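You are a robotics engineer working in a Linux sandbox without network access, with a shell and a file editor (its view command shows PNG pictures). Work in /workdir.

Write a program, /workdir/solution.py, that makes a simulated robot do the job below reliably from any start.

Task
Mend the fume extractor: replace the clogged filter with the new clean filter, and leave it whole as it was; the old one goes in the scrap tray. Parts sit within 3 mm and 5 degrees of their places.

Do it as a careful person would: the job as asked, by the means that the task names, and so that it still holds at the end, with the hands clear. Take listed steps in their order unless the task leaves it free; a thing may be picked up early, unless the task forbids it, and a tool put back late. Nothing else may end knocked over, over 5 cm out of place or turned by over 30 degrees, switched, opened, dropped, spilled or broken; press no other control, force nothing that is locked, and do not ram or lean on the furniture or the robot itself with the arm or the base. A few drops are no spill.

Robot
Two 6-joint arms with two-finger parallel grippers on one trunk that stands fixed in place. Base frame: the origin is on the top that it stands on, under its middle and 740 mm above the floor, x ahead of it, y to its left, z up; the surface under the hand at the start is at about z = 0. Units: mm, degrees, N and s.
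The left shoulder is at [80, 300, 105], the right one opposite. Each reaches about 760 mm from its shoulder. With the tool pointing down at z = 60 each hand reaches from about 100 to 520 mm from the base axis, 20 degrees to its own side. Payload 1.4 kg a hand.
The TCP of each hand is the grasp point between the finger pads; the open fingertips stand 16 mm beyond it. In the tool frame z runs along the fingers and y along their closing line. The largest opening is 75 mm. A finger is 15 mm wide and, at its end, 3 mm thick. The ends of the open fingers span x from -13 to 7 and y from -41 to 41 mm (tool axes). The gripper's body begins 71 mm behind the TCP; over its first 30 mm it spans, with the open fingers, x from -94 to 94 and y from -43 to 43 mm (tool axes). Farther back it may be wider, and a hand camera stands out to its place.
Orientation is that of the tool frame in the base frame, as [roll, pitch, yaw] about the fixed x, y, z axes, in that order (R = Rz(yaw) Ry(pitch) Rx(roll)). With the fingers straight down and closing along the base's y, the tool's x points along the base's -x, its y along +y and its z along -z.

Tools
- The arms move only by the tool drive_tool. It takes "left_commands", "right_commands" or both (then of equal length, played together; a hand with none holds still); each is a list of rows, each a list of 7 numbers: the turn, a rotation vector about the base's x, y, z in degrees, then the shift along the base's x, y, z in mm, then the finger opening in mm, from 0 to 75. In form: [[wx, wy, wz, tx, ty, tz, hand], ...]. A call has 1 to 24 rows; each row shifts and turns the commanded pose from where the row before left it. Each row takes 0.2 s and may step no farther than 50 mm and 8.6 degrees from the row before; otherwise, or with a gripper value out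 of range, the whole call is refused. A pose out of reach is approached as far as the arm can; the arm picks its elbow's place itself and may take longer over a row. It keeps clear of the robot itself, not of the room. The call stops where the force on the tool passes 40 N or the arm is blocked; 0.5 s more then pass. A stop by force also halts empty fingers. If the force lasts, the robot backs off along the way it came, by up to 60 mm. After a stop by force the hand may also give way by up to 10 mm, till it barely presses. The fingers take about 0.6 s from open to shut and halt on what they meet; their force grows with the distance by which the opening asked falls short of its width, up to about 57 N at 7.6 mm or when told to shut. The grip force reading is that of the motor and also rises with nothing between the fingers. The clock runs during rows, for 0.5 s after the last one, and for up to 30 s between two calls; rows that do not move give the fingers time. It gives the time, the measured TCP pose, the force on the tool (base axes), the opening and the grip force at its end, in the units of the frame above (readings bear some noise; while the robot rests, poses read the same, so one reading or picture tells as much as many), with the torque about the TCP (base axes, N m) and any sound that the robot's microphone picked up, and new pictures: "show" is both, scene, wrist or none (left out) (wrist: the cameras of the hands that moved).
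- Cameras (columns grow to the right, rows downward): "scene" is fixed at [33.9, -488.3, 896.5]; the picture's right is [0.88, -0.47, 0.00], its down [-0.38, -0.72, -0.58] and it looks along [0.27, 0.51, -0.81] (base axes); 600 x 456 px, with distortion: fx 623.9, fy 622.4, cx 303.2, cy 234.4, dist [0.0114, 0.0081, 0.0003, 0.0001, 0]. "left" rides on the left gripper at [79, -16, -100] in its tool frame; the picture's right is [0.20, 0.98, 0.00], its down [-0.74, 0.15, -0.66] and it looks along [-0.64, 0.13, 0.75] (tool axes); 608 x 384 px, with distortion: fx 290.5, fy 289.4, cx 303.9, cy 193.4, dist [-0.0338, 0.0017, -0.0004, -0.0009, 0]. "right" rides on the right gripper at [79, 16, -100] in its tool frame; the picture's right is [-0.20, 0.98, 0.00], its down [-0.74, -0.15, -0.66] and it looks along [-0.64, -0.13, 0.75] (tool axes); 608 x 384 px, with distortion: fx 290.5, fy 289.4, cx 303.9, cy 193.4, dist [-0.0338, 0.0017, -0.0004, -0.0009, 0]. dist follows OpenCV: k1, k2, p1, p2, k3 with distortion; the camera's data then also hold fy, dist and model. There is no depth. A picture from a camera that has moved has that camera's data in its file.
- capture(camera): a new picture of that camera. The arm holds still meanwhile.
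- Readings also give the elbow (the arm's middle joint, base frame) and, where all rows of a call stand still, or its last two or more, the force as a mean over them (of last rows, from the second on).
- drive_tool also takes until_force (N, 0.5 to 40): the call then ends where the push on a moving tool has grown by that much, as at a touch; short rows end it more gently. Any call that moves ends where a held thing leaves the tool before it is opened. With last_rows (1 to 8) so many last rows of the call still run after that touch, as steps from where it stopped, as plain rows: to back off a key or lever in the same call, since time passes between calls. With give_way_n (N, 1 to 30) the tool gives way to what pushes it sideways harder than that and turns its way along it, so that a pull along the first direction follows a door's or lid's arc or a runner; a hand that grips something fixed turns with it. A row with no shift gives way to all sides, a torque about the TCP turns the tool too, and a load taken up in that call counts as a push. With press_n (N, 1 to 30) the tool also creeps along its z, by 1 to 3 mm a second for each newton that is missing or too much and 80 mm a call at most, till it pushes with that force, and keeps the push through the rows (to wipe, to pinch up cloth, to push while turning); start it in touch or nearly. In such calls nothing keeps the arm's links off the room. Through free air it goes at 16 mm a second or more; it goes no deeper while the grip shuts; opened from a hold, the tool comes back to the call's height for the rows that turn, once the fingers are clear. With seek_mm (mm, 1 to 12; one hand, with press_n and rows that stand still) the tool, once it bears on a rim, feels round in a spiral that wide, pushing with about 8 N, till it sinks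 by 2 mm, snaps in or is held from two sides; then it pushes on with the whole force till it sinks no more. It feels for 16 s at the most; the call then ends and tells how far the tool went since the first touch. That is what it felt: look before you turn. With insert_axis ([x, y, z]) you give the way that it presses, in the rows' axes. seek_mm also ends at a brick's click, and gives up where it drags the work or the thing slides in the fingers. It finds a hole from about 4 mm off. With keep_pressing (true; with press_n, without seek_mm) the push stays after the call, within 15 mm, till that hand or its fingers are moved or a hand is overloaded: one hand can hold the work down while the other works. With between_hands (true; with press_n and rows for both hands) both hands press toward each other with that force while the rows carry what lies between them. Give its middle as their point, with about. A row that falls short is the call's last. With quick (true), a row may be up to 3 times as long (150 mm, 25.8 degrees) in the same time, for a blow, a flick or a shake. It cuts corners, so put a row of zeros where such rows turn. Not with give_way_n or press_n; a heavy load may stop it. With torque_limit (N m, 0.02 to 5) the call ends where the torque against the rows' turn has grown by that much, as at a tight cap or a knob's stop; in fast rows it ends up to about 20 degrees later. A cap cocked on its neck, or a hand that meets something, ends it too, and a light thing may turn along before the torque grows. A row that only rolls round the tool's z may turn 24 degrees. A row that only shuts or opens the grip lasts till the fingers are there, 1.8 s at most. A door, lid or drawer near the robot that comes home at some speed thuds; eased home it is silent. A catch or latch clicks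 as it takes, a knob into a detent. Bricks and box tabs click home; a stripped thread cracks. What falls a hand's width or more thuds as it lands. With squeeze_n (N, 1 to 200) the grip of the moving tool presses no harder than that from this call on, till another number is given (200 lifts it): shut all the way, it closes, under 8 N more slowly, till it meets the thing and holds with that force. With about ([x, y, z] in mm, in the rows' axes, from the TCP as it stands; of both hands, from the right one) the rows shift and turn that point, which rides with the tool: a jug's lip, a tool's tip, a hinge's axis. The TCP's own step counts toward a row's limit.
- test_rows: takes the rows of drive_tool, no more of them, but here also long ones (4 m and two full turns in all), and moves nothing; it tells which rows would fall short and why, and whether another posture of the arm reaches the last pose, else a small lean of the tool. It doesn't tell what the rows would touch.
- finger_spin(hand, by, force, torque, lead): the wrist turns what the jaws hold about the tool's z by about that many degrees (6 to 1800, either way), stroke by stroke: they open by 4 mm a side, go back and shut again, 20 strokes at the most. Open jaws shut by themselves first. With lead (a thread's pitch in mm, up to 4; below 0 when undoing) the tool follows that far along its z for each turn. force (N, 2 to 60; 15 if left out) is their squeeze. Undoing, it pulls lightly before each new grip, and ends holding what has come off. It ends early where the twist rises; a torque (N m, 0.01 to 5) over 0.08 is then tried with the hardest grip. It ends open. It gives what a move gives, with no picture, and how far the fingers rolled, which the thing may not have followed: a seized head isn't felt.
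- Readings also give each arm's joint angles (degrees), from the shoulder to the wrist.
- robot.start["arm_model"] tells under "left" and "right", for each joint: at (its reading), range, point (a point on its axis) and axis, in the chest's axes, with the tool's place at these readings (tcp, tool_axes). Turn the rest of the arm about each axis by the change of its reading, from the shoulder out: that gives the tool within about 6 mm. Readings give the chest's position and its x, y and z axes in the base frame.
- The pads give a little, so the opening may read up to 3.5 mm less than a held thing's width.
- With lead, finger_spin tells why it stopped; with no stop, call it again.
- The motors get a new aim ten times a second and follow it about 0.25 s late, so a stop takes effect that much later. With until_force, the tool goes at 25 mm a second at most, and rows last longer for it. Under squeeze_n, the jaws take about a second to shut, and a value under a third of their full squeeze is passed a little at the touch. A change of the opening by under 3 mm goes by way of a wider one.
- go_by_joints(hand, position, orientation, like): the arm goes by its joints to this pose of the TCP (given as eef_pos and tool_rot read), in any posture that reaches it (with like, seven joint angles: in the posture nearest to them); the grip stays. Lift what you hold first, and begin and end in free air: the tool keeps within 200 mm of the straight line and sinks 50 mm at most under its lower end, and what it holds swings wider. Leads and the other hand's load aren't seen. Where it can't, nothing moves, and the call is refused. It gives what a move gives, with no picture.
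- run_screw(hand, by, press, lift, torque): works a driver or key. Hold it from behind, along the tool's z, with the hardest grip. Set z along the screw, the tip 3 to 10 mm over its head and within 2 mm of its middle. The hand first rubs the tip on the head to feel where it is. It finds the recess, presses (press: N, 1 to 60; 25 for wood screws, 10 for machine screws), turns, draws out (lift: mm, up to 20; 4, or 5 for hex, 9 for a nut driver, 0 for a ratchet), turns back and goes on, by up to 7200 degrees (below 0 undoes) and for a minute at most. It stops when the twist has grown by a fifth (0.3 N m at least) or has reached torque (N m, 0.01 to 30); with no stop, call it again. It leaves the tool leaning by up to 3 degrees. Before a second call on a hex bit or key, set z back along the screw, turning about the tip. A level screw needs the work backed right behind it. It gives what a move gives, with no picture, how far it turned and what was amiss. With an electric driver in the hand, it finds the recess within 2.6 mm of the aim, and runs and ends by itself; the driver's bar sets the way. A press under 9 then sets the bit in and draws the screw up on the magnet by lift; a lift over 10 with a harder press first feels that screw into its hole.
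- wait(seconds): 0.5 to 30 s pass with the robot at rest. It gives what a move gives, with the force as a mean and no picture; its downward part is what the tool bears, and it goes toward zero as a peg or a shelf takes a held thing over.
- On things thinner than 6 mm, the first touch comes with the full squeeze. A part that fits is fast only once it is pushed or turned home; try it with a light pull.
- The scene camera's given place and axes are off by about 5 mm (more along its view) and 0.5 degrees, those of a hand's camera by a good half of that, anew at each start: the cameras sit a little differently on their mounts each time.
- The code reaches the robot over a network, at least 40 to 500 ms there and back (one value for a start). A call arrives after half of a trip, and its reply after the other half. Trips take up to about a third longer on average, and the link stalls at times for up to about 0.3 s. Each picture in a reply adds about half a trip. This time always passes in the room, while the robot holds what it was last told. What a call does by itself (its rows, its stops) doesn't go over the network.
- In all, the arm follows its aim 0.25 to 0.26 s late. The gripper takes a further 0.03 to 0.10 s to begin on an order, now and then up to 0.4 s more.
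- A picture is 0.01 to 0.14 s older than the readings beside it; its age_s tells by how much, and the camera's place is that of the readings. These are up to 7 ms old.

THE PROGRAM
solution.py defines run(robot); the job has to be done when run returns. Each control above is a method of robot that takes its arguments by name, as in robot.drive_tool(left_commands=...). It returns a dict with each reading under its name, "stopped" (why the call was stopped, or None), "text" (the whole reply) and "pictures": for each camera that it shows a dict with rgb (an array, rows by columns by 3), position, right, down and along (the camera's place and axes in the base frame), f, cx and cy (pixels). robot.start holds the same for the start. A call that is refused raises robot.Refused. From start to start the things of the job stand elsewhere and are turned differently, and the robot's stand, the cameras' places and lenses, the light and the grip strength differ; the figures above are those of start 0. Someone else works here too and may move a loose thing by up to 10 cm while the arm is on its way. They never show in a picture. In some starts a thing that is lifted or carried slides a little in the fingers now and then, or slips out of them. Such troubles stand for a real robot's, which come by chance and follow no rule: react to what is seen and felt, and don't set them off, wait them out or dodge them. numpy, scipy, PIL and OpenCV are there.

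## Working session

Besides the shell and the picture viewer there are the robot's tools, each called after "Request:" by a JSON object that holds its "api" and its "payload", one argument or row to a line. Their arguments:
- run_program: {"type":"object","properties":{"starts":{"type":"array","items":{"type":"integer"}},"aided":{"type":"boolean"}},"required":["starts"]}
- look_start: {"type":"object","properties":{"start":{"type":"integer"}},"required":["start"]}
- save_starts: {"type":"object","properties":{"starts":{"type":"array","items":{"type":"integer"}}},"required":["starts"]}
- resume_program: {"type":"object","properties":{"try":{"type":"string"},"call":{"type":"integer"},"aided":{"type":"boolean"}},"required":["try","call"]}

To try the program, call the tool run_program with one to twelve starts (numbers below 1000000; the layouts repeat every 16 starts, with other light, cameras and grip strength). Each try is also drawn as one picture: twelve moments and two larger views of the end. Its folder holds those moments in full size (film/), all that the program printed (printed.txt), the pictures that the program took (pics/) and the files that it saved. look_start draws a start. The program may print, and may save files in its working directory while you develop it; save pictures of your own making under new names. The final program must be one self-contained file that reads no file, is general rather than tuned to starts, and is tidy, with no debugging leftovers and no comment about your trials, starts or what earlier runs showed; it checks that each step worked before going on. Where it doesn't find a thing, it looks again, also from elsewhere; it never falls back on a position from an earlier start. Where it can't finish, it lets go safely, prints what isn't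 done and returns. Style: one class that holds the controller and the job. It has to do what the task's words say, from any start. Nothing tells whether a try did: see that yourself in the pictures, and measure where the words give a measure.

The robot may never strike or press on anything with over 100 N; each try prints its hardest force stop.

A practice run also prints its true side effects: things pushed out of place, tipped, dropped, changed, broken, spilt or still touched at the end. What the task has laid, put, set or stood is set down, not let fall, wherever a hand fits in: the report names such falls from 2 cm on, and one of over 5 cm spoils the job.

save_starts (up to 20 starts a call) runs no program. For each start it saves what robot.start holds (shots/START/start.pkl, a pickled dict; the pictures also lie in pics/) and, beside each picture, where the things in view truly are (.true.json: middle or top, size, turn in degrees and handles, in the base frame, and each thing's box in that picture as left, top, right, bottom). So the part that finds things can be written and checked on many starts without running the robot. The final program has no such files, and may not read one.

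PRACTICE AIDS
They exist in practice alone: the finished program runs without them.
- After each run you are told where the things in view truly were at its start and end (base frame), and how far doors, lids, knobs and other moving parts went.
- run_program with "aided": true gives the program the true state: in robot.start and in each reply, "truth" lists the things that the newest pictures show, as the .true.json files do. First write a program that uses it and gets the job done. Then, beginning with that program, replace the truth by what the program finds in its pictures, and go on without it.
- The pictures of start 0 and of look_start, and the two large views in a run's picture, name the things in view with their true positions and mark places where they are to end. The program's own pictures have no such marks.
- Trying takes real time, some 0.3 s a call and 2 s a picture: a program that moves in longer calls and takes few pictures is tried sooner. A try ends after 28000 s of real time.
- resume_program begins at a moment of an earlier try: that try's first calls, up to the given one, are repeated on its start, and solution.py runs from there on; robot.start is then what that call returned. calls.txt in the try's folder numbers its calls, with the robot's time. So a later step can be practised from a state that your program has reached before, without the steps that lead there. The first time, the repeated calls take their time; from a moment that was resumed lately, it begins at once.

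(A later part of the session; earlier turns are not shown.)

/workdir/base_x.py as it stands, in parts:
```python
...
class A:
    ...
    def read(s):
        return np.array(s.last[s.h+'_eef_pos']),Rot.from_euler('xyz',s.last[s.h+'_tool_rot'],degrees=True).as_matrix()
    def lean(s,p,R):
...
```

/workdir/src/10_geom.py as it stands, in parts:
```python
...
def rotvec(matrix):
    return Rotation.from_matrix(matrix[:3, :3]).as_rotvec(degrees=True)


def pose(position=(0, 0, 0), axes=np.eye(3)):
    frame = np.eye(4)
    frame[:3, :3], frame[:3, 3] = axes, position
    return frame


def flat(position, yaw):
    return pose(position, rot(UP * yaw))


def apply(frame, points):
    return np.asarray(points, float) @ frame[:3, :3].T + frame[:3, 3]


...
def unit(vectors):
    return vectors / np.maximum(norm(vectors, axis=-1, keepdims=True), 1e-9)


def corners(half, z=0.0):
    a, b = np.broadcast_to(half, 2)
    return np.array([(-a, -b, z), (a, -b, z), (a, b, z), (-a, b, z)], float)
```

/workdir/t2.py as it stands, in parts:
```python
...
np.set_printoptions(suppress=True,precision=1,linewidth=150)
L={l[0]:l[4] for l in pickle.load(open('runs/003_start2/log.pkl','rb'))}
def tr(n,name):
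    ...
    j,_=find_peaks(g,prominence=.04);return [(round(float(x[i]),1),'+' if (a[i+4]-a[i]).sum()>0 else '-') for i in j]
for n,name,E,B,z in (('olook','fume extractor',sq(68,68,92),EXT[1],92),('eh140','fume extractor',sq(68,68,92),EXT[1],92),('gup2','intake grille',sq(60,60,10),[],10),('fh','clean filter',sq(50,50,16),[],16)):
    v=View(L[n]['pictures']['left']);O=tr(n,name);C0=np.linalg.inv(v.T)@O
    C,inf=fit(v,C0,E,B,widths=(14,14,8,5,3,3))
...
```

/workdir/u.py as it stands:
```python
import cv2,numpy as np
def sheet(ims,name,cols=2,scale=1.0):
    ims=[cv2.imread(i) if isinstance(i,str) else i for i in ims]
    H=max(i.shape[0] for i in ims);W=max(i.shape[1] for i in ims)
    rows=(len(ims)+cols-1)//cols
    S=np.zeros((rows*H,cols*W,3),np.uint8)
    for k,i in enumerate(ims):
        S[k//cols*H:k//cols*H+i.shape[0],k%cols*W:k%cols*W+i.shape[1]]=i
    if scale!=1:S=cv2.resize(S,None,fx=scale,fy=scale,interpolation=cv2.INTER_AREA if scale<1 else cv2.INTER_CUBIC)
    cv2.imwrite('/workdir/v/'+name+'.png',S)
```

View /workdir/v/a.png

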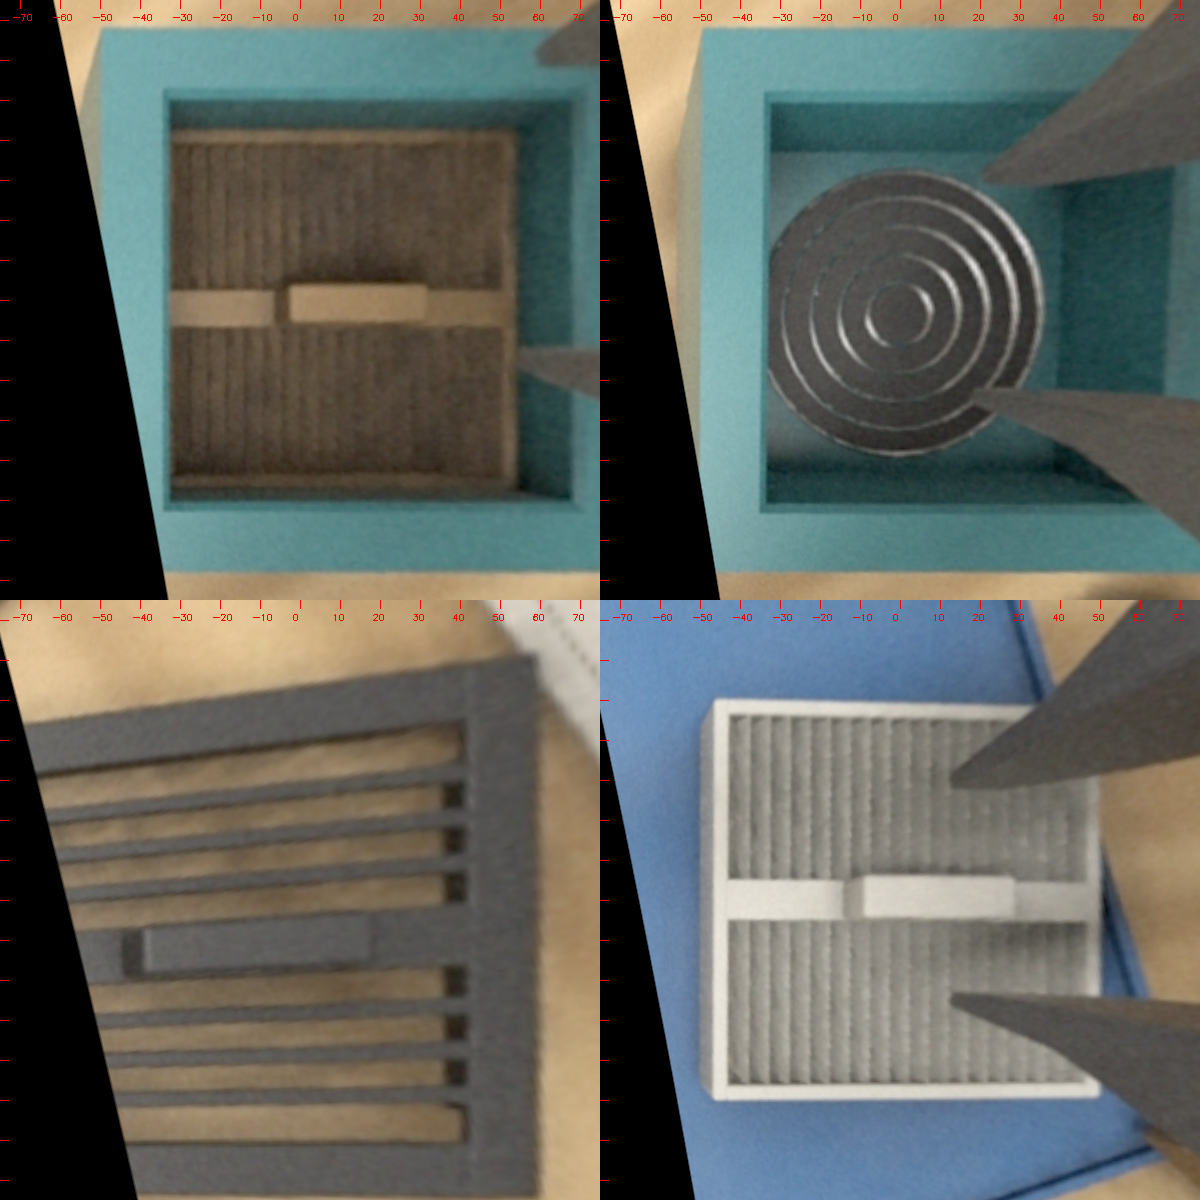

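```bash
cd /workdir; cat > src/20_models.py <<'EOF'
# ---------------------------------------------------------------- shapes of the things
# A shape is a set of points on the edges of its faces. Each edge says in which colour
# channels its own face stands out from what lies beyond it.

CONTRASTS = ("light", "teal", "warm", "dark", "unteal", "cold")
ANY = " ".join(CONTRASTS)


def edge(a, b, inward, normal, outline, crease=""):
    """Points from a to b on a face; `crease` holds where the adjoining face is in view too."""
    a, b = np.asarray(a, float), np.asarray(b, float)
    length = norm(b - a)
    count = max(2, round(length / 6))
    share = np.linspace(1.5 / length, 1 - 1.5 / length, count)[:, None]
    flags = [name in names.split() for names in (outline, crease) for name in CONTRASTS]
    same = np.r_[(b - a) / length, inward, normal, flags]
    return np.hstack([a + share * (b - a), np.tile(same, (count, 1))])


def ring(half, z, outline, crease="", hole=False):
    """The four edges of a level face, or of a hole in it."""
    c = corners(half, z)
    return [edge(a, b, unit((a + b) * (1, 1, 0)) * (1 if hole else -1), UP, outline, crease)
            for a, b in zip(c, np.roll(c, -1, 0))]


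def walls(half, low, high, outline, upright=True):
    """The lower and the upright edges of a block's four sides."""
    c = corners(half, low)
    edges = []
    for a, b in zip(c, np.roll(c, -1, 0)):
        normal, along, rise = unit((a + b) * (1, 1, 0)), unit(b - a), UP * (high - low)
        edges.append(edge(a, b, UP, normal, outline))
        if upright:
            edges += [edge(a, a + rise, along, normal, outline), edge(b, b + rise, -along, normal, outline)]
    return edges


def strip(start, end, y, width, z, outline, crease):
    """The two long edges of a bar that runs along x."""
    return [edge((start, y + s * width / 2, z), (end, y + s * width / 2, z), (0, -s, 0), UP, outline, crease)
            for s in (-1, 1)]


def block(half, low, high):
    a, b = np.broadcast_to(half, 2)
    return [(-a, -b, low), (a, b, high)]


def hollow(outer, inner, low, high):
    return [[(-outer, -outer, low), (-inner, outer, high)], [(inner, -outer, low), (outer, outer, high)],
            [(-outer, -outer, low), (outer, -inner, high)], [(-outer, inner, low), (outer, outer, high)]]


def shape(name, edges, solids, half, deck, top, **more):
    """`deck` is the height of the broad upper face, `top` that of the highest point."""
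    data = np.vstack(edges)
    return SimpleNamespace(
        name=name, point=data[:, 0:3], along=data[:, 3:6], inward=data[:, 6:9], normal=data[:, 9:12],
        outline=data[:, 12:18] > 0, crease=data[:, 18:24] > 0, solids=np.array(solids, float),
        index=np.repeat(np.arange(len(edges)), [len(e) for e in edges]),
        half=half, deck=deck, top=top, **more)


def filter_shape(name, outline):
    edges = ring(50, 16, outline, "light") + ring(46, 16, "light", "light", hole=True)
    edges += walls(50, 0, 16, ANY, upright=False) + ring((17, 5), 34, "light", "light")
    edges += strip(-46, -18, 0, 10, 16, "light", "light") + strip(18, 46, 0, 10, 16, "light", "light")
    return shape(name, edges, [block(50, 0, 16), block((17, 5), 16, 34)], 50, 16, 34, tab=10, seat=50, turn=180)


def grille_shape():
    edges = ring(60, 10, "dark unteal") + walls(60, 6, 10, "dark unteal", upright=False)
    edges += ring(47, 10, ANY, "light", hole=True) + strip(-47, 47, 0, 14, 10, ANY, "light")
    for y in (-36.5, -26.5, -16.5, 16.5, 26.5, 36.5):
        edges += strip(-47, 47, y, 3.5, 10, ANY, "light")[:: 1]
    solids = hollow(60, 47, 6, 10) + [block((47, 7), 6, 10), block((20, 6), 10, 28)]
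    return shape("grille", edges, solids, 60, 10, 28, tab=12, seat=86, turn=180)


def housing_shape():
    edges = ring(68, 92, "teal", "teal light") + walls(68, 0, 92, "teal dark")
    edges += ring(53, 92, "light", "light", hole=True) + ring(51, 90, "light teal", "light teal", hole=True)
    return shape("housing", edges, hollow(68, 53, 0, 92) + hollow(68, 51, 0, 90) + [block(68, 0, 50)],
                 68, 92, 92, turn=90)


HOUSING = housing_shape()
GRILLE = grille_shape()
CLEAN = filter_shape("clean filter", "light")
CLOGGED = filter_shape("clogged filter", "dark unteal warm")

EOF
cat > src/30_vision.py <<'EOF'
# ---------------------------------------------------------------- pictures


def channels(rgb):
    """Lightness, tealness and warmth on a log scale, so that shade changes only the first."""
    r, g, b = np.moveaxis(np.log(rgb.astype(np.float32) + 15), -1, 0)
    return np.stack([(r + g + b) / 3, g - r - 1.3 * np.maximum(b - g - 0.15, 0), (r - b) / 2], -1)


def make_view(picture):
    axes = Rotation.from_matrix(np.array([picture["right"], picture["down"], picture["along"]]).T)
    rgb = np.asarray(picture["rgb"])
    return SimpleNamespace(
        frame=pose(picture["position"], axes.as_matrix()), rgb=rgb,
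        focal=np.array([picture["f"], picture.get("fy", picture["f"])]),
        centre=np.array([picture["cx"], picture["cy"]]), dist=picture.get("dist", np.zeros(5)),
        image=channels(cv2.GaussianBlur(rgb.astype(np.float32), (0, 0), 0.6)),
        open=np.pad(np.ones(np.subtract(rgb.shape[:2], 6), np.uint8), 3))


def project(view, points):
    """Pixels of points given in the base frame."""
    local = (points - view.frame[:3, 3]) @ view.frame[:3, :3]
    depth = np.maximum(local[..., 2], 1)
    x, y = local[..., 0] / depth, local[..., 1] / depth
    r = np.minimum(x * x + y * y, 3)
    k1, k2, p1, p2, k3 = view.dist
    gain = 1 + r * (k1 + r * (k2 + r * k3))
    bent = np.stack([x * gain + 2 * p1 * x * y + p2 * (r + 2 * x * x),
                     y * gain + 2 * p2 * x * y + p1 * (r + 2 * y * y)], -1)
    return bent * view.focal + view.centre


def sample(image, pixels):
    grid = np.clip(pixels, -1e4, 1e4).astype(np.float32).reshape(len(pixels), -1, 2)
    values = cv2.remap(image, grid, None, cv2.INTER_LINEAR, borderMode=cv2.BORDER_REPLICATE)
    return values.reshape(pixels.shape[:-1] + image.shape[2:])


def hidden(points, eye, thing, frame):
    """Which points the thing at `frame` hides from the eye."""
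    back = inv(frame)
    start = apply(back, points)[:, None]
    ray = apply(back, eye) - start
    ray[np.abs(ray) < 1e-6] = 1e-6
    a, b = (thing.solids[:, 0] + 0.2 - start) / ray, (thing.solids[:, 1] - 0.2 - start) / ray
    return (np.maximum(np.minimum(a, b).max(2), 0) < np.maximum(a, b).min(2)).any(1)


def edge_points(view, thing, frame, covers=()):
    """The thing's edge points in sight: pixels, directions, contrasts and their motion per pose change."""
    eye, axes = view.frame[:3, 3], frame[:3, :3].T
    points = apply(frame, thing.point)
    sight = unit(eye - points)
    inward = thing.inward @ axes
    contrast = np.where(((sight * inward).sum(1) < -0.12)[:, None], thing.crease, thing.outline)
    keep = ((sight * (thing.normal @ axes)).sum(1) > 0.12) & contrast.any(1)
    keep &= sample(view.open, project(view, points)) > 0
    for other, place in [(thing, frame), *covers]:
        keep[keep] = ~hidden(points[keep], eye, other, place)
    points, inward = points[keep], inward[keep]
    pixel = project(view, points)
    along = unit(project(view, points + thing.along[keep] @ axes) - pixel)
    across = along[:, ::-1] * (1, -1)
    across *= np.sign(((project(view, points + inward) - pixel) * across).sum(1))[:, None]
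    shift = np.stack([((project(view, points + e) - pixel) * across).sum(1) for e in np.eye(3)], 1)
    turn = np.radians(np.cross(points - apply(frame, UP * thing.deck), shift))
    return SimpleNamespace(pixel=pixel, along=along, across=across, contrast=contrast[keep],
                           motion=np.hstack([shift, turn]), index=thing.index[keep])


def responses(view, edges, reach):
    """Edge strength from 0 to 1 in half-pixel steps across each edge point, and the raw slope."""
    steps = np.arange(-2 * reach - 1, 2 * reach + 2) / 2
    line = edges.pixel[:, None] + steps[:, None] * edges.across[:, None]
    profile = sum(sample(view.image, line + k * edges.along[:, None]) for k in (-2, -1, 0, 1, 2)) / 5
    slope = profile[:, 2:] - profile[:, :-2]
    slope = (np.concatenate([slope, -slope], 2).clip(0) * edges.contrast[:, None]).max(2)
    slope *= sample(view.open, line[:, 1:-1]) > 0
    peak = slope >= ndimage.maximum_filter1d(slope, 3, axis=1)
    return peak * slope ** 2 / (slope ** 2 + 0.035 ** 2), slope


def nudged(thing, frame, change):
    """The frame after a shift and a turn about the middle of the thing's deck."""
    pivot = apply(frame, UP * thing.deck)
    return pose(pivot + change[:3], rot(change[3:])) @ pose(-pivot) @ frame


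def change_between(thing, start, end):
    deck = UP * thing.deck
    return np.r_[apply(end, deck) - apply(start, deck), rotvec(end @ inv(start))]


def spread_out(strength, width):
    """Let each edge also count, more weakly, up to `width` pixels away."""
    offsets = np.arange(-2 * width, 2 * width + 1) / (2 * width + 1)
    return ndimage.grey_dilation(strength, structure=-offsets[None] ** 2, mode="constant")


def rough_fits(view, thing, guess, spread, covers, count=5):
    """The most promising poses from a random search that narrows down round the guess."""
    edges = edge_points(view, thing, guess, covers)
    if len(edges.pixel) < 12:
        return []
    reach = int(np.clip(2.5 * np.median(norm(edges.motion * spread, axis=1)), 4, 70))
    strength = responses(view, edges, reach)[0]
    random = np.random.default_rng(0)
    per_pixel = np.minimum(1 / np.sqrt((edges.motion ** 2).mean(0) + 1e-6), spread / 2)
    rows = np.arange(len(strength))
    trials = random.normal(size=(5000, 6)) * spread
    for width in (max(reach // 8, 3), 3, 2):
        cells = np.rint(2 * (trials @ edges.motion.T + reach)).astype(int).clip(0, 4 * reach)
        scores = spread_out(strength, width)[rows, cells].mean(1) - 0.004 * ((trials / spread) ** 2).sum(1)
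        ranked, leaders = trials[np.argsort(-scores)[:600]], []
        while len(ranked) and len(leaders) < 20:
            leaders.append(ranked[0])
            ranked = ranked[np.sqrt((((ranked - ranked[0]) @ edges.motion.T) ** 2).mean(1)) > width * 0.7]
        trials = np.repeat(leaders, 150, 0)
        trials += random.normal(size=trials.shape) * per_pixel * width * 0.4 * random.random((len(trials), 1)) ** 0.3
    return [nudged(thing, guess, change) for change in leaders[:count]]


def polish(view, thing, frame, guess, spread, covers):
    """Least squares on the nearest edges; returns the pose with its support and uncertainty."""
    for reach in (4, 3, 2, 2):
        edges = edge_points(view, thing, frame, covers)
        if len(edges.pixel) < 12:
            return None
        strength, slope = responses(view, edges, reach)
        steps = np.arange(-2 * reach, 2 * reach + 1) / 2
        rows = np.arange(len(slope))
        best = (strength * np.exp(-(steps / reach) ** 2))[:, 1:-1].argmax(1) + 1
        a, b, c = (slope[rows, best + k] for k in (-1, 0, 1))
        offset = steps[best] + (0.25 * (a - c) / np.minimum(a - 2 * b + c, -1e-6)).clip(-0.3, 0.3)
        prior, drift = np.diag(1 / spread ** 2), change_between(thing, guess, frame)
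        change = np.zeros(6)
        for _ in range(5):
            support = strength[rows, best] / (1 + ((offset - edges.motion @ change) / (0.5 * reach)) ** 2) ** 2
            weighted = edges.motion.T * support * 0.5
            information = weighted @ edges.motion + prior
            change = np.linalg.solve(information, weighted @ offset - prior @ drift)
        frame = nudged(thing, frame, change)
    excess = ((change_between(thing, guess, frame) / spread) ** 2).sum()
    return SimpleNamespace(frame=frame, support=support.mean(), points=len(rows),
                           score=support.sum() / (len(rows) + 10) - 0.004 * excess,
                           error=np.sqrt(np.diag(inv(information))), edges=edges,
                           residual=offset - edges.motion @ change, each=support)


def fit(view, thing, guess, spread, covers=()):
    """The best pose near the guess; `spread` is its doubt in mm along and degrees about x, y, z."""
    spread = np.asarray(spread, float)
    fits = [polish(view, thing, start, guess, spread, covers)
            for start in [guess, *rough_fits(view, thing, guess, spread, covers)]]
    return max(filter(None, fits), key=lambda found: found.score, default=None)

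EOF
cat > lib.py <<'EOF'
import glob,pickle,json,time
for f in sorted(glob.glob('/workdir/src/*.py')): exec(compile(open(f).read(),f,'exec'))
from u import sheet
np.set_printoptions(suppress=True,precision=1,linewidth=170)
def draw(v,fits,k=1.5,gamma=.8):
    im=cv2.resize((255*(v.rgb[...,::-1]/255.)**gamma).astype(np.uint8),None,fx=k,fy=k,interpolation=cv2.INTER_CUBIC)
    m=cv2.resize(v.open,None,fx=k,fy=k,interpolation=cv2.INTER_NEAREST)==0
    im[m]=im[m]*.7+np.array([70,0,0])
    for f in fits:
        if f is None: continue
        for u,s in zip(f.edges.pixel,f.each):cv2.circle(im,tuple(((u+.5)*k-.5).round().astype(int)),1,(0,255,0) if s>.4 else (0,0,255),-1)
    return im
NAMES={'fume extractor':'HOUSING','intake grille':'GRILLE','clean filter':'CLEAN','clogged filter':'CLOGGED'}
def truth(things,name):
    t=[t for t in things if t['name']==name]
    if not t: return None
    t=t[0];return flat([*t['centre'][:2],t['centre'][2]-t['size'][2]/2],t['yaw'])
EOF
cat > t3.py <<'EOF'
from lib import *
L={l[0]:l[4] for l in pickle.load(open('runs/003_start2/log.pkl','rb'))}
ims=[]
for n,names in (('h150',['intake grille','fume extractor']),('oh110',['fume extractor','clogged filter']),('gup',['intake grille']),('fh',['clean filter']),('eh100',['fume extractor']),('f132',['clean filter','fume extractor'])):
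    v=make_view(L[n]['pictures']['left']);F=[];cov=[]
    for name in names:
        O=truth(L[n]['truth'],name);th=globals()[NAMES[name]];t=time.time()
        f=fit(v,th,O,[8,8,8,3,3,3],cov);F.append(f);cov.append((th,f.frame))
        print(n,name,change_between(th,O,f.frame),'sup %.2f'%f.support,f.points,f.error,'%.2fs'%(time.time()-t))
    ims.append(draw(v,F)[:480,150:790])
sheet(ims,'a')
EOF
python3 t3.py
```

```text
h150 intake grille [-10.1  -9.7  -1.1  -2.9   1.5   0.5] sup 0.54 360 [0.1 0.1 0.3 0.4 0.4 0.1] 0.12s
h150 fume extractor [-9.9 -9.8 -1.1 -2.4  1.3  0.6] sup 0.75 86 [0.4 0.3 0.4 0.7 0.7 0.2] 0.06s
oh110 fume extractor [-10.1  -8.9  -0.5  -2.7   1.3   0.5] sup 0.55 236 [0.2 0.1 0.2 0.3 0.4 0.2] 0.08s
oh110 clogged filter [-11.3 -10.6   3.8  -2.2   0.4   0.5] sup 0.52 142 [0.2 0.2 0.4 0.4 0.5 0.2] 0.05s
gup intake grille [-0.9 -8.5 -5.5 -2.  -1.1 -0.2] sup 0.68 326 [0.3 0.2 0.3 0.4 0.4 0.1] 0.09s
fh clean filter [-2.2 -4.8  0.2 -1.5 -1.   0.3] sup 0.70 179 [0.1 0.1 0.3 0.4 0.4 0.2] 0.06s
eh100 fume extractor [-10.   -8.9  -0.7  -2.6   1.4  -0. ] sup 0.51 239 [0.2 0.1 0.2 0.3 0.3 0.1] 0.08s
f132 clean filter [-9.9 -8.6  2.7 -0.8  1.2  0.2] sup 0.60 178 [0.1 0.1 0.2 0.4 0.3 0.1] 0.06s
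f132 fume extractor [-10.3  -9.7  -1.   -2.6   1.3  -0. ] sup 0.74 86 [0.3 0.2 0.3 0.6 0.5 0.2] 0.05s
```

View /workdir/v/a.png

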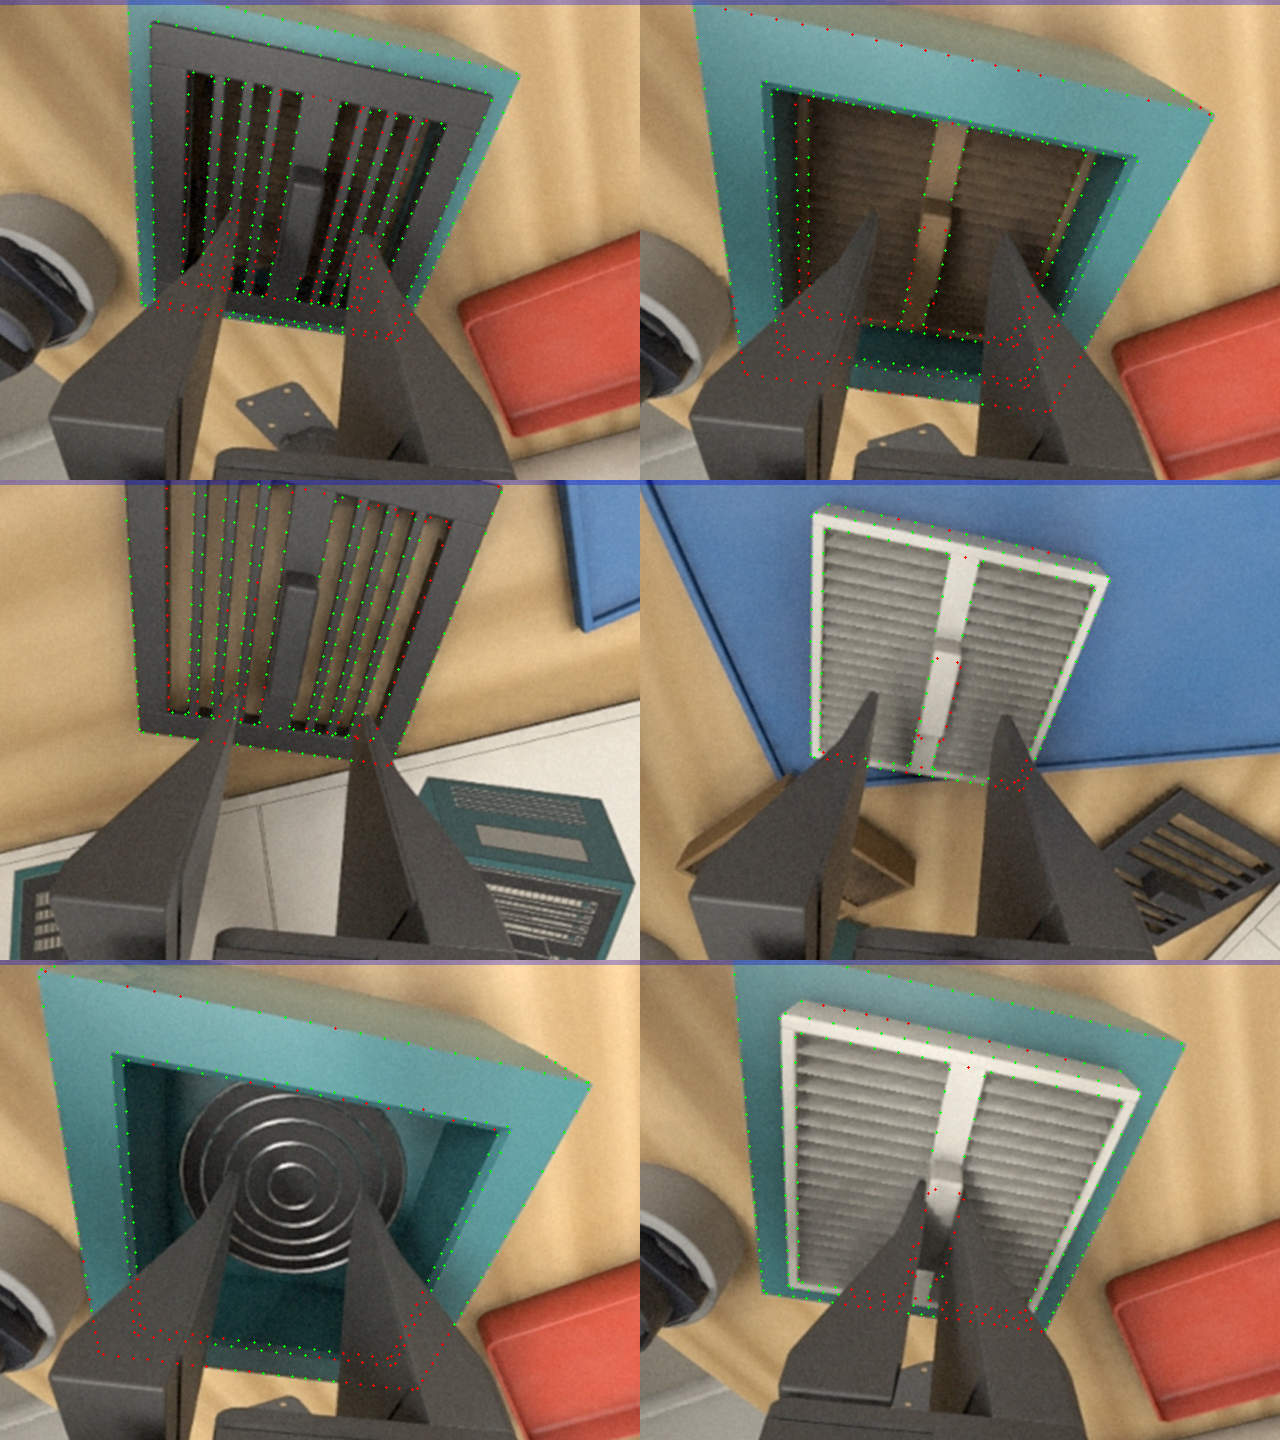

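```bash
cd /workdir; cat > t4.py <<'EOF'
from lib import *
L={l[0]:l[4] for l in pickle.load(open('runs/003_start2/log.pkl','rb'))}
def tool(r,h='left'):return pose(r[h+'_eef_pos'],Rotation.from_euler('xyz',r[h+'_tool_rot'],degrees=True).as_matrix())
for i in range(16):
    s=pickle.load(open(f'shots/{i}/start.pkl','rb'))
    for h in('left','right'):
        v=make_view(s['pictures'][h]);C=inv(tool(s,h))@v.frame
        if i<16 and h=='left' or i<2:print(i,h,C[:3,3],np.round(C[:3,2]*100),v.focal,v.centre,v.rgb.shape)
ims=[]
for n in('up','flook'):
    im=cv2.resize((255*(L[n]['pictures']['left']['rgb'][...,::-1]/255.)**.6).astype(np.uint8)[110:],None,fx=2,fy=2,interpolation=cv2.INTER_CUBIC)
    for x in range(0,608,50):cv2.line(im,(2*x,0),(2*x,600),(0,0,255));cv2.putText(im,str(x),(2*x+2,12),0,.4,(0,0,0))
    for y in range(150,384,50):cv2.line(im,(0,2*(y-110)),(1216,2*(y-110)),(0,0,255));cv2.putText(im,str(y),(2,2*(y-110)-2),0,.4,(0,0,0))
    ims.append(im)
sheet(ims,'a',1)
EOF
python3 t4.py
```

```text
0 left [ 79.3 -16.3 -99.3] [-64.  13.  76.] [290.5 289.4] [303.9 193.4] (384, 608, 3)
0 right [  78.8   15.8 -100. ] [-64. -13.  75.] [290.5 289.4] [303.9 193.4] (384, 608, 3)
1 left [ 78.4 -16.9 -99.5] [-65.  13.  75.] [290.5 289.4] [303.9 193.4] (384, 608, 3)
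1 right [  78.4   16.7 -100.3] [-64. -14.  75.] [290.5 289.4] [303.9 193.4] (384, 608, 3)
2 left [ 79.2 -16.3 -99.5] [-64.  13.  75.] [290.5 289.4] [303.9 193.4] (384, 608, 3)
3 left [ 79.1 -15.9 -99.4] [-64.  13.  75.] [290.5 289.4] [303.9 193.4] (384, 608, 3)
4 left [ 78.1 -16.  -99.4] [-64.  13.  75.] [290.5 289.4] [303.9 193.4] (384, 608, 3)
5 left [ 79.5 -16.2 -99.3] [-64.  13.  75.] [290.5 289.4] [303.9 193.4] (384, 608, 3)
6 left [ 78.2 -16.2 -99.8] [-64.  13.  75.] [290.5 289.4] [303.9 193.4] (384, 608, 3)
7 left [  78.8  -16.  -100. ] [-64.  14.  75.] [290.5 289.4] [303.9 193.4] (384, 608, 3)
8 left [ 78.7 -16.8 -99.7] [-64.  13.  75.] [290.5 289.4] [303.9 193.4] (384, 608, 3)
9 left [ 78.1 -16.6 -99.4] [-64.  13.  75.] [290.5 289.4] [303.9 193.4] (384, 608, 3)
10 left [ 79.2 -15.8 -99.8] [-64.  13.  75.] [290.5 289.4] [303.9 193.4] (384, 608, 3)
11 left [ 79.4 -16.4 -99.6] [-64.  13.  75.] [290.5 289.4] [303.9 193.4] (384, 608, 3)
12 left [ 78.3 -15.8 -99.8] [-64.  13.  75.] [290.5 289.4] [303.9 193.4] (384, 608, 3)
13 left [ 79.2 -16.  -99.6] [-64.  13.  75.] [290.5 289.4] [303.9 193.4] (384, 608, 3)
14 left [ 79.  -17.1 -99.3] [-64.  13.  75.] [290.5 289.4] [303.9 193.4] (384, 608, 3)
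15 left [ 79.1 -15.5 -99.5] [-64.  13.  75.] [290.5 289.4] [303.9 193.4] (384, 608, 3)
```

View /workdir/v/a.png

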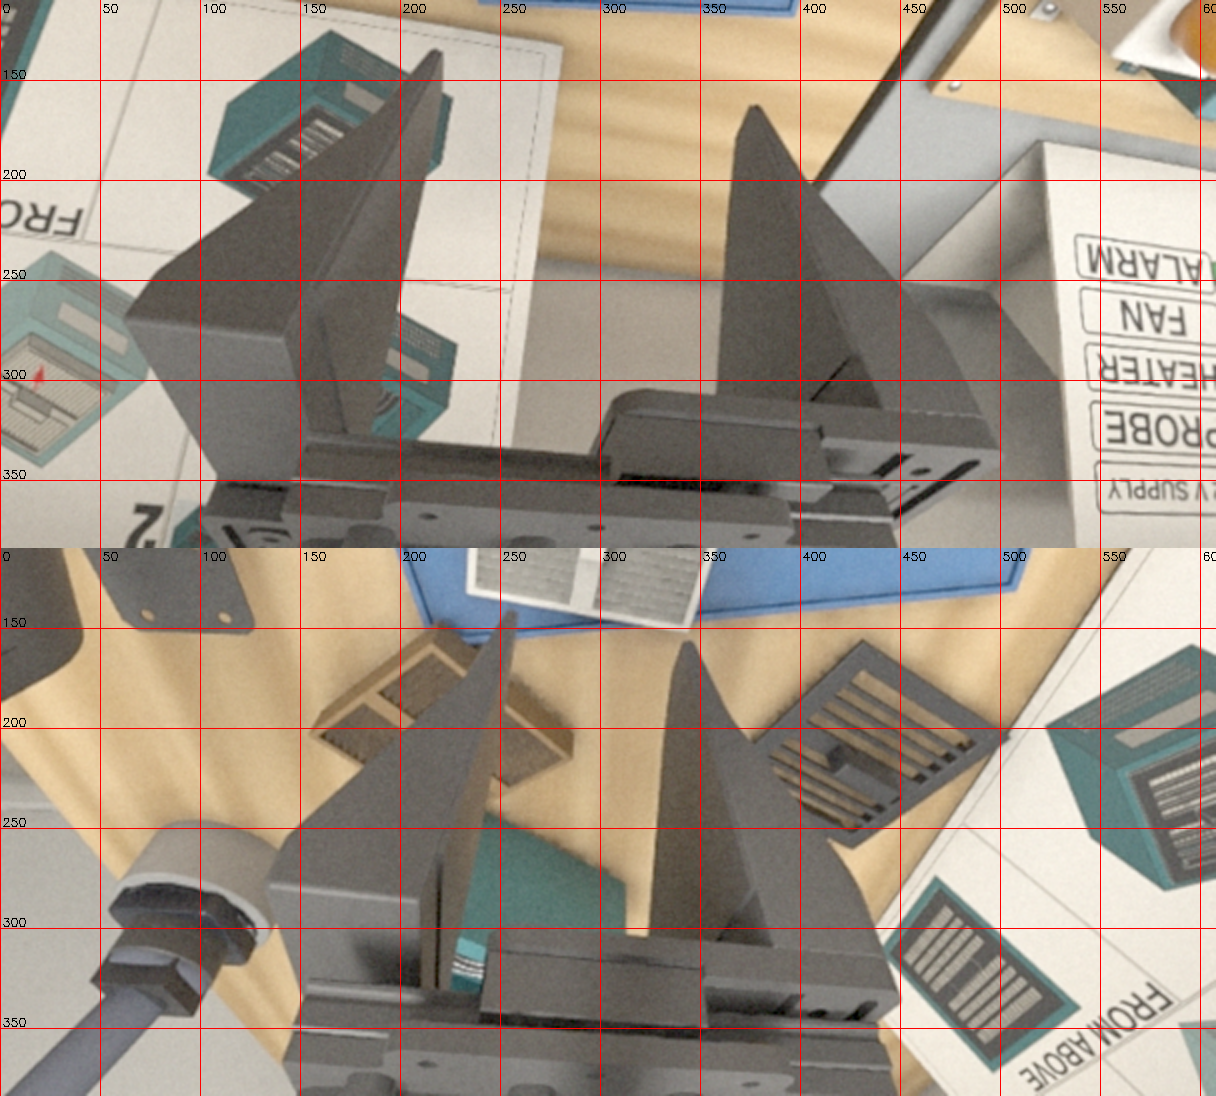

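```bash
cd /workdir; cat > t5.py <<'EOF'
from lib import *
from scipy.optimize import least_squares
L={l[0]:l[4] for l in pickle.load(open('runs/003_start2/log.pkl','rb'))}
def tool(r,h='left'):return pose(r[h+'_eef_pos'],Rotation.from_euler('xyz',r[h+'_tool_rot'],degrees=True).as_matrix())
V=[]
for n in('up','flook'):
    v=make_view(L[n]['pictures']['left']);v.frame=inv(tool(L[n]))@v.frame;V.append((v,L[n]['left_opening']))
for name,s,a,b in [('tipL',-1,(218,135),(255,141.5)),('cornerL',-1,(62,269),(134,278)),('kneeL',-1,(78,246),(143,254)),('innercornerL',-1,(142,278),(209,286)),('concL',-1,(180,182),(225,187)),
   ('tipR',1,(377,162),(343.5,156.5)),('fartipR',1,(368,180),(336,174)),('cornerR',1,(499,335),(449,338)),('concR',1,(410,210),(369,200)),('kneeR',1,(478,290),(428,280))]:
    r=least_squares(lambda x:np.r_[[project(v,np.array([x+[0,s*o/2,0]]))[0]-u for (v,o),u in zip(V,(a,b))]].ravel(),[0,0,0.])
    print(name,r.x,r.fun)
def onpad(k,s,u):
    v,o=V[k];r=least_squares(lambda x:project(v,np.array([[x[0],s*o/2,x[1]]]))[0]-u,[0,0.]);return r.x
for s,us in((-1,[(220,136),(221,160),(213,200),(200,255),(190,328)]),(1,[(375,163),(368,180),(364,230),(358,305)])):
    print([onpad(0,s,u) for u in us])
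EOF
python3 t5.py
```

```text
tipL [ 1.2 -5.4 24.5] [-0.1  0.8  0.1 -0.8]
cornerL [  6.2 -26.4 -58.3] [-0.1  0.8  0.1 -0.8]
kneeL [  3.9 -28.1 -49.3] [-0.1  0.5  0.1 -0.5]
innercornerL [  3.3  -8.  -56.4] [-0.1  0.7  0.1 -0.8]
concL [ -2.4 -13.1  -8.7] [ 0.  -0.2 -0.   0.2]
tipR [ 8.3 -3.8 13.8] [-0.2  1.   0.2 -1. ]
fartipR [-2.2 -4.5 13.1] [-0.1  0.4  0.1 -0.4]
cornerR [  6.4  19.  -65.6] [-0.3  3.8  0.3 -3.7]
concR [ 13.5   0.3 -22.3] [ 0.2 -0.9 -0.2  0.9]
kneeR [ 15.6  11.  -55.4] [ 0.2 -1.6 -0.2  1.5]
[array([14.7,  3.2]), array([0.6, 6.4]), array([-10. ,  -8.6]), array([-19.5, -30.4]), array([-43.6, -48.7])]
[array([ 1.5, 24.3]), array([-9.4, 23.6]), array([-26. ,   1.9]), array([-48.5, -28.2])]
```

```bash
cd /workdir; cat > t6.py <<'EOF'
from lib import *
ims=[]
for h in('left','right'):
  for i in range(0,16,2):
    s=pickle.load(open(f'shots/{i}/start.pkl','rb'))
    ims.append(cv2.resize(s['pictures'][h]['rgb'][115:235,170:440,::-1],None,fx=1.15,fy=1.15))
sheet(ims,'a',4)
EOF
python3 t6.py
```

```text
(no output)
```

View /workdir/v/a.png

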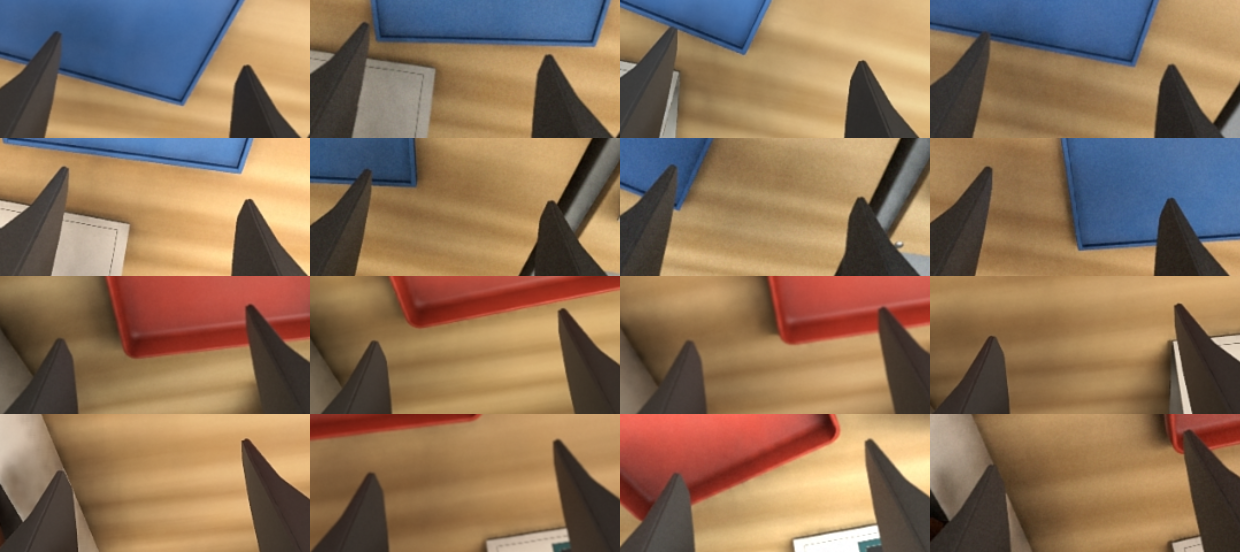

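```bash
cd /workdir; sed -i 's/index=np.repeat(np.arange(len(edges)), \[len(e) for e in edges\]),/index=np.arange(len(data)),/' src/20_models.py
cat > refine.py <<'EOF'
from lib import *
def refine(make,p,data,iters=6,sig=2.,wide=2,dp_prior=None):
    """data: list of [view, frame, spread, covers, extra]"""
    keys=list(p);x0=np.array([p[k] for k in keys],float);x=x0.copy();frames=[None]*len(data)
    for it in range(iters):
        H=np.eye(len(x))/sig**2;g=(x0-x)/sig**2;sup=[];F=[]
        for j,(v,guess,spread,cov,extra) in enumerate(data):
            spread=np.array(spread,float)
            th=make(dict(zip(keys,x)),extra)
            f=fit(v,th,guess,spread,cov) if it<wide or frames[j] is None else polish(v,th,frames[j],guess,spread,cov)
            F.append(f)
            if f is None: continue
            frames[j]=f.frame;sup.append(f.support);e=f.edges;u0=project(v,apply(f.frame,th.point[e.index]));J=[]
            for k in range(len(x)):
                for d in (1e-3,-1e-3):
                    y=x.copy();y[k]+=d;t2=make(dict(zip(keys,y)),extra)
                    if len(t2.point)==len(th.point):break
                J.append(((project(v,apply(f.frame,t2.point[e.index]))-u0)*e.across).sum(1)/d)
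            J=np.array(J).T;W=np.sqrt(f.each)*(np.abs(f.residual)<1.8)*.5;M=e.motion;Pm=np.diag(1/spread**2)
            A=(M.T*W)@M+Pm;B=(M.T*W)@J;b=(M.T*W)@f.residual-Pm@change_between(th,guess,f.frame)
            H+=(J.T*W)@J-B.T@inv(A)@B;g+=(J.T*W)@f.residual-B.T@inv(A)@b
        x+=np.linalg.solve(H,g)
        print(it,'sup %.3f min %.2f'%(np.mean(sup),min(sup)),{k:round(float(a),2) for k,a in zip(keys,x)})
    print('sd',dict(zip(keys,np.sqrt(np.diag(inv(H))).round(2).tolist())))
    return dict(zip(keys,x)),F
def tool(r,h='left'):return pose(r[h+'_eef_pos'],Rotation.from_euler('xyz',r[h+'_tool_rot'],degrees=True).as_matrix())
EOF
cat > t7.py <<'EOF'
from refine import *
def make(p,o):
    E=[]
    for s in(-1,1):
        P=lambda x,t,z:np.array([x,s*(o/2+t),z])
        a,b,c=P(p['x0'],p['t0'],p['z0']),P(p['x1'],p['t1'],-5),P(p['x2'],p['t2'],-45)
        d,e,f=P(p['x0'],0,p['z0']),P(p['xf'],0,p['z0']),P(p['xg'],0,-40)
        X=np.array([1,0,0.]);Y=np.array([0,-s,0.])
        E+=[edge(a,b,Y,X,'dark'),edge(b,c,Y,X,'dark'),edge(a,d,-UP,X,'dark'),edge(d,e,-UP,Y,'dark'),edge(e,f,X,Y,'dark')]
    return shape('f',E,[block(0.,500,501)],0,0,0)
data=[]
for i in range(16):
    s=pickle.load(open(f'shots/{i}/start.pkl','rb'))
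    for h in('left','right'):
        v=make_view(s['pictures'][h]);data.append([v,tool(s,h),[2.5]*3+[.3]*3,[],75.])
p=dict(x0=4.,t0=2.5,z0=16.,x1=6.,t1=7.,x2=15.,t2=22.,xf=-8.,xg=-35.)
p,F=refine(make,p,data,iters=10,sig=5.,wide=5)
D=np.array([change_between(make(p,75),np.eye(4),inv(d[1])@f.frame) for d,f in zip(data,F)])
print(D[:,:3].T,D.mean(0),D.std(0),F[0].error)
sheet([draw(d[0],[f],2)[230:640,100:1000] for d,f in list(zip(data,F))[:2]],'a',1)
EOF
python3 t7.py
```

```text
0 sup 0.310 min 0.19 {'x0': 4.47, 't0': 2.6, 'z0': 15.65, 'x1': 6.78, 't1': 6.1, 'x2': 15.33, 't2': 21.81, 'xf': -7.64, 'xg': -35.43}
1 sup 0.335 min 0.21 {'x0': 4.69, 't0': 2.67, 'z0': 15.53, 'x1': 7.1, 't1': 5.51, 'x2': 15.18, 't2': 22.23, 'xf': -7.56, 'xg': -36.2}
2 sup 0.356 min 0.20 {'x0': 4.93, 't0': 2.67, 'z0': 15.61, 'x1': 7.26, 't1': 5.3, 'x2': 15.36, 't2': 22.34, 'xf': -7.44, 'xg': -36.93}
3 sup 0.370 min 0.21 {'x0': 4.98, 't0': 2.64, 'z0': 15.44, 'x1': 6.84, 't1': 5.36, 'x2': 15.33, 't2': 22.37, 'xf': -7.65, 'xg': -37.75}
4 sup 0.388 min 0.21 {'x0': 5.08, 't0': 2.6, 'z0': 15.25, 'x1': 6.36, 't1': 5.55, 'x2': 15.62, 't2': 22.04, 'xf': -7.87, 'xg': -38.35}
5 sup 0.397 min 0.22 {'x0': 5.22, 't0': 2.54, 'z0': 15.04, 'x1': 5.87, 't1': 5.8, 'x2': 15.89, 't2': 21.77, 'xf': -8.06, 'xg': -38.87}
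6 sup 0.408 min 0.23 {'x0': 5.36, 't0': 2.51, 'z0': 15.04, 'x1': 5.37, 't1': 6.14, 'x2': 16.26, 't2': 21.41, 'xf': -8.25, 'xg': -39.33}
7 sup 0.417 min 0.25 {'x0': 5.46, 't0': 2.47, 'z0': 15.03, 'x1': 4.92, 't1': 6.46, 'x2': 16.6, 't2': 20.99, 'xf': -8.38, 'xg': -39.61}
8 sup 0.415 min 0.25 {'x0': 5.52, 't0': 2.44, 'z0': 15.09, 'x1': 4.54, 't1': 6.74, 'x2': 16.89, 't2': 20.59, 'xf': -8.49, 'xg': -39.84}
9 sup 0.413 min 0.22 {'x0': 5.57, 't0': 2.42, 'z0': 15.16, 'x1': 4.18, 't1': 7.0, 'x2': 16.96, 't2': 20.54, 'xf': -8.6, 'xg': -39.97}
sd {'x0': 0.47, 't0': 0.14, 'z0': 0.46, 'x1': 0.54, 't1': 0.25, 'x2': 0.86, 't2': 1.14, 'xf': 0.54, 'xg': 0.6}
[[ 0.1  0.9 -2.5 -2.4  0.6 -1.6 -0.1 -0.1 -0.1 -0.8 -1.7 -0.3 -2.5  0.4  0.3 -2.1 -0.6  0.3  2.6 -0.5 -1.7  0.7  1.   2.9 -0.6  1.2  0.9  1.8 -1.7  3.6  1.4 -1.6]
 [-0.6 -0.8 -0.4  4.3 -2.5  0.1  1.3 -2.5 -2.2  4.9 -0.4 -2.1 -1.2 -0.1  1.4 -2.2  1.4 -0.8 -3.   1.  -0.4 -1.  -0.7  3.2 -2.1  0.5  2.1  1.6 -1.7  3.3  0.7 -1.7]
 [-2.3 -2.5 -2.4 -1.3  3.2 -2.2 -0.9 -0.3 -0.9 -3.   3.6 -0.6 -1.  -0.8 -1.4 -0.7  0.6  0.6 -1.5  0.1  0.5 -0.5  2.6 -2.6 -0.2 -0.3 -0.9  1.5  2.1 -0.2  1.8 -0.8]] [-0.1 -0.  -0.3 -0.   0.   0. ] [1.5 2.  1.7 0.1 0.  0. ] [0.4 0.2 0.7 0.3 0.3 0.3]
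```

View /workdir/v/a.png

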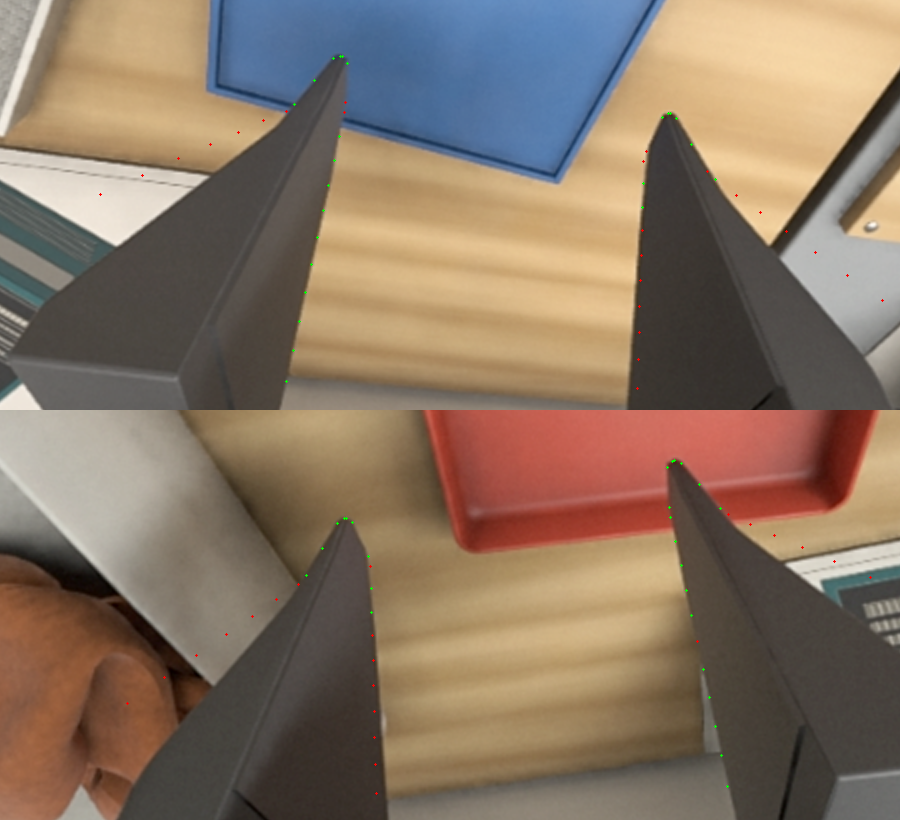

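```bash
cd /workdir; python3 - <<'EOF'
import re
s=open('src/20_models.py').read()
s=s.replace('def edge(a, b, inward, normal, outline, crease=""):','def edge(a, b, inward, normal, outline, crease="", step=6):').replace('round(length / 6))','round(length / step))').replace('np.linspace(1.5 / length, 1 - 1.5 / length, count)[:, None]','(np.arange(count)[:, None] + 0.5) / count')
open('src/20_models.py','w').write(s)
s=open('t7.py').read()
s=s.replace("P(p['xf'],0,p['z0']),P(p['xg'],0,-40)","P(p['xf'],p['tf'],p['z0']),P(p['xg'],p['tg'],-35)").replace("'dark')","'dark',step=2.5)")
s=s.replace("p=dict(x0=4.,t0=2.5,z0=16.,x1=6.,t1=7.,x2=15.,t2=22.,xf=-8.,xg=-35.)","""p=dict(x0=5.5,t0=2.4,z0=15.5,x1=3.,t1=7.5,x2=6.,t2=21.,xf=-8.,xg=-37.,tf=0,tg=0)
for l in pickle.load(open('runs/003_start2/log.pkl','rb')):
    if l[0] in('flook','olook','elook','gup2','oup2'):data.append([make_view(l[4]['pictures']['left']),tool(l[4]),[2.5]*3+[.3]*3,[],l[4]['left_opening']])""").replace('iters=10,sig=5.,wide=5','iters=20,sig=5.,wide=8')
open('t7.py','w').write(s)
EOF
python3 t7.py | tail -8
```

```text
19 sup 0.760 min 0.61 {'x0': 5.15, 't0': 3.05, 'z0': 18.37, 'x1': 3.67, 't1': 8.05, 'x2': 4.58, 't2': 23.54, 'xf': -8.81, 'xg': -56.87, 'tf': 0.42, 'tg': 3.21}
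sd {'x0': 0.44, 't0': 0.11, 'z0': 0.35, 'x1': 0.48, 't1': 0.2, 'x2': 0.55, 't2': 0.38, 'xf': 0.61, 'xg': 0.83, 'tf': 0.13, 'tg': 0.17}
[[-0.1  0.5 -2.9 -2.8  0.  -2.   1.6 -0.5 -0.6  0.3 -2.8 -0.7 -3.  -0.1 -0.   0.7 -1.2 -0.4  4.8 -1.4 -2.5  0.2  0.4  5.6 -0.8  3.2  2.7  2.8 -2.4  5.2  0.7 -2.3 -0.6
  -1.9 -1.  -2.3 -1.8]
 [-0.2 -1.1 -0.1  4.2 -2.3 -0.2  2.2 -2.9 -2.   4.4 -0.1 -2.5 -1.  -0.4  1.8 -2.4  1.7 -1.  -2.   0.9 -0.1 -1.2 -0.5  2.3 -1.8 -0.5  3.2  1.  -1.5  2.5  0.9 -1.9 -2.5
  -2.6 -2.8 -2.4 -2.9]
 [-4.9 -4.9 -5.1 -3.5  1.6 -4.4 -6.  -2.2 -3.2 -7.4  2.9 -2.6 -3.1 -2.5 -3.5  1.7 -1.1 -0.7 -7.3 -1.3 -1.  -2.5  0.9 -9.  -2.5 -6.2 -6.  -2.2  0.6 -5.2  0.2 -2.5  2.
   2.9  2.1  3.4  2.4]] [-0.1 -0.4 -2.2  0.1  0.   0. ] [2.2 2.  3.2 0.2 0.1 0.1] [0.2 0.2 0.4 0.2 0.2 0.2]
```

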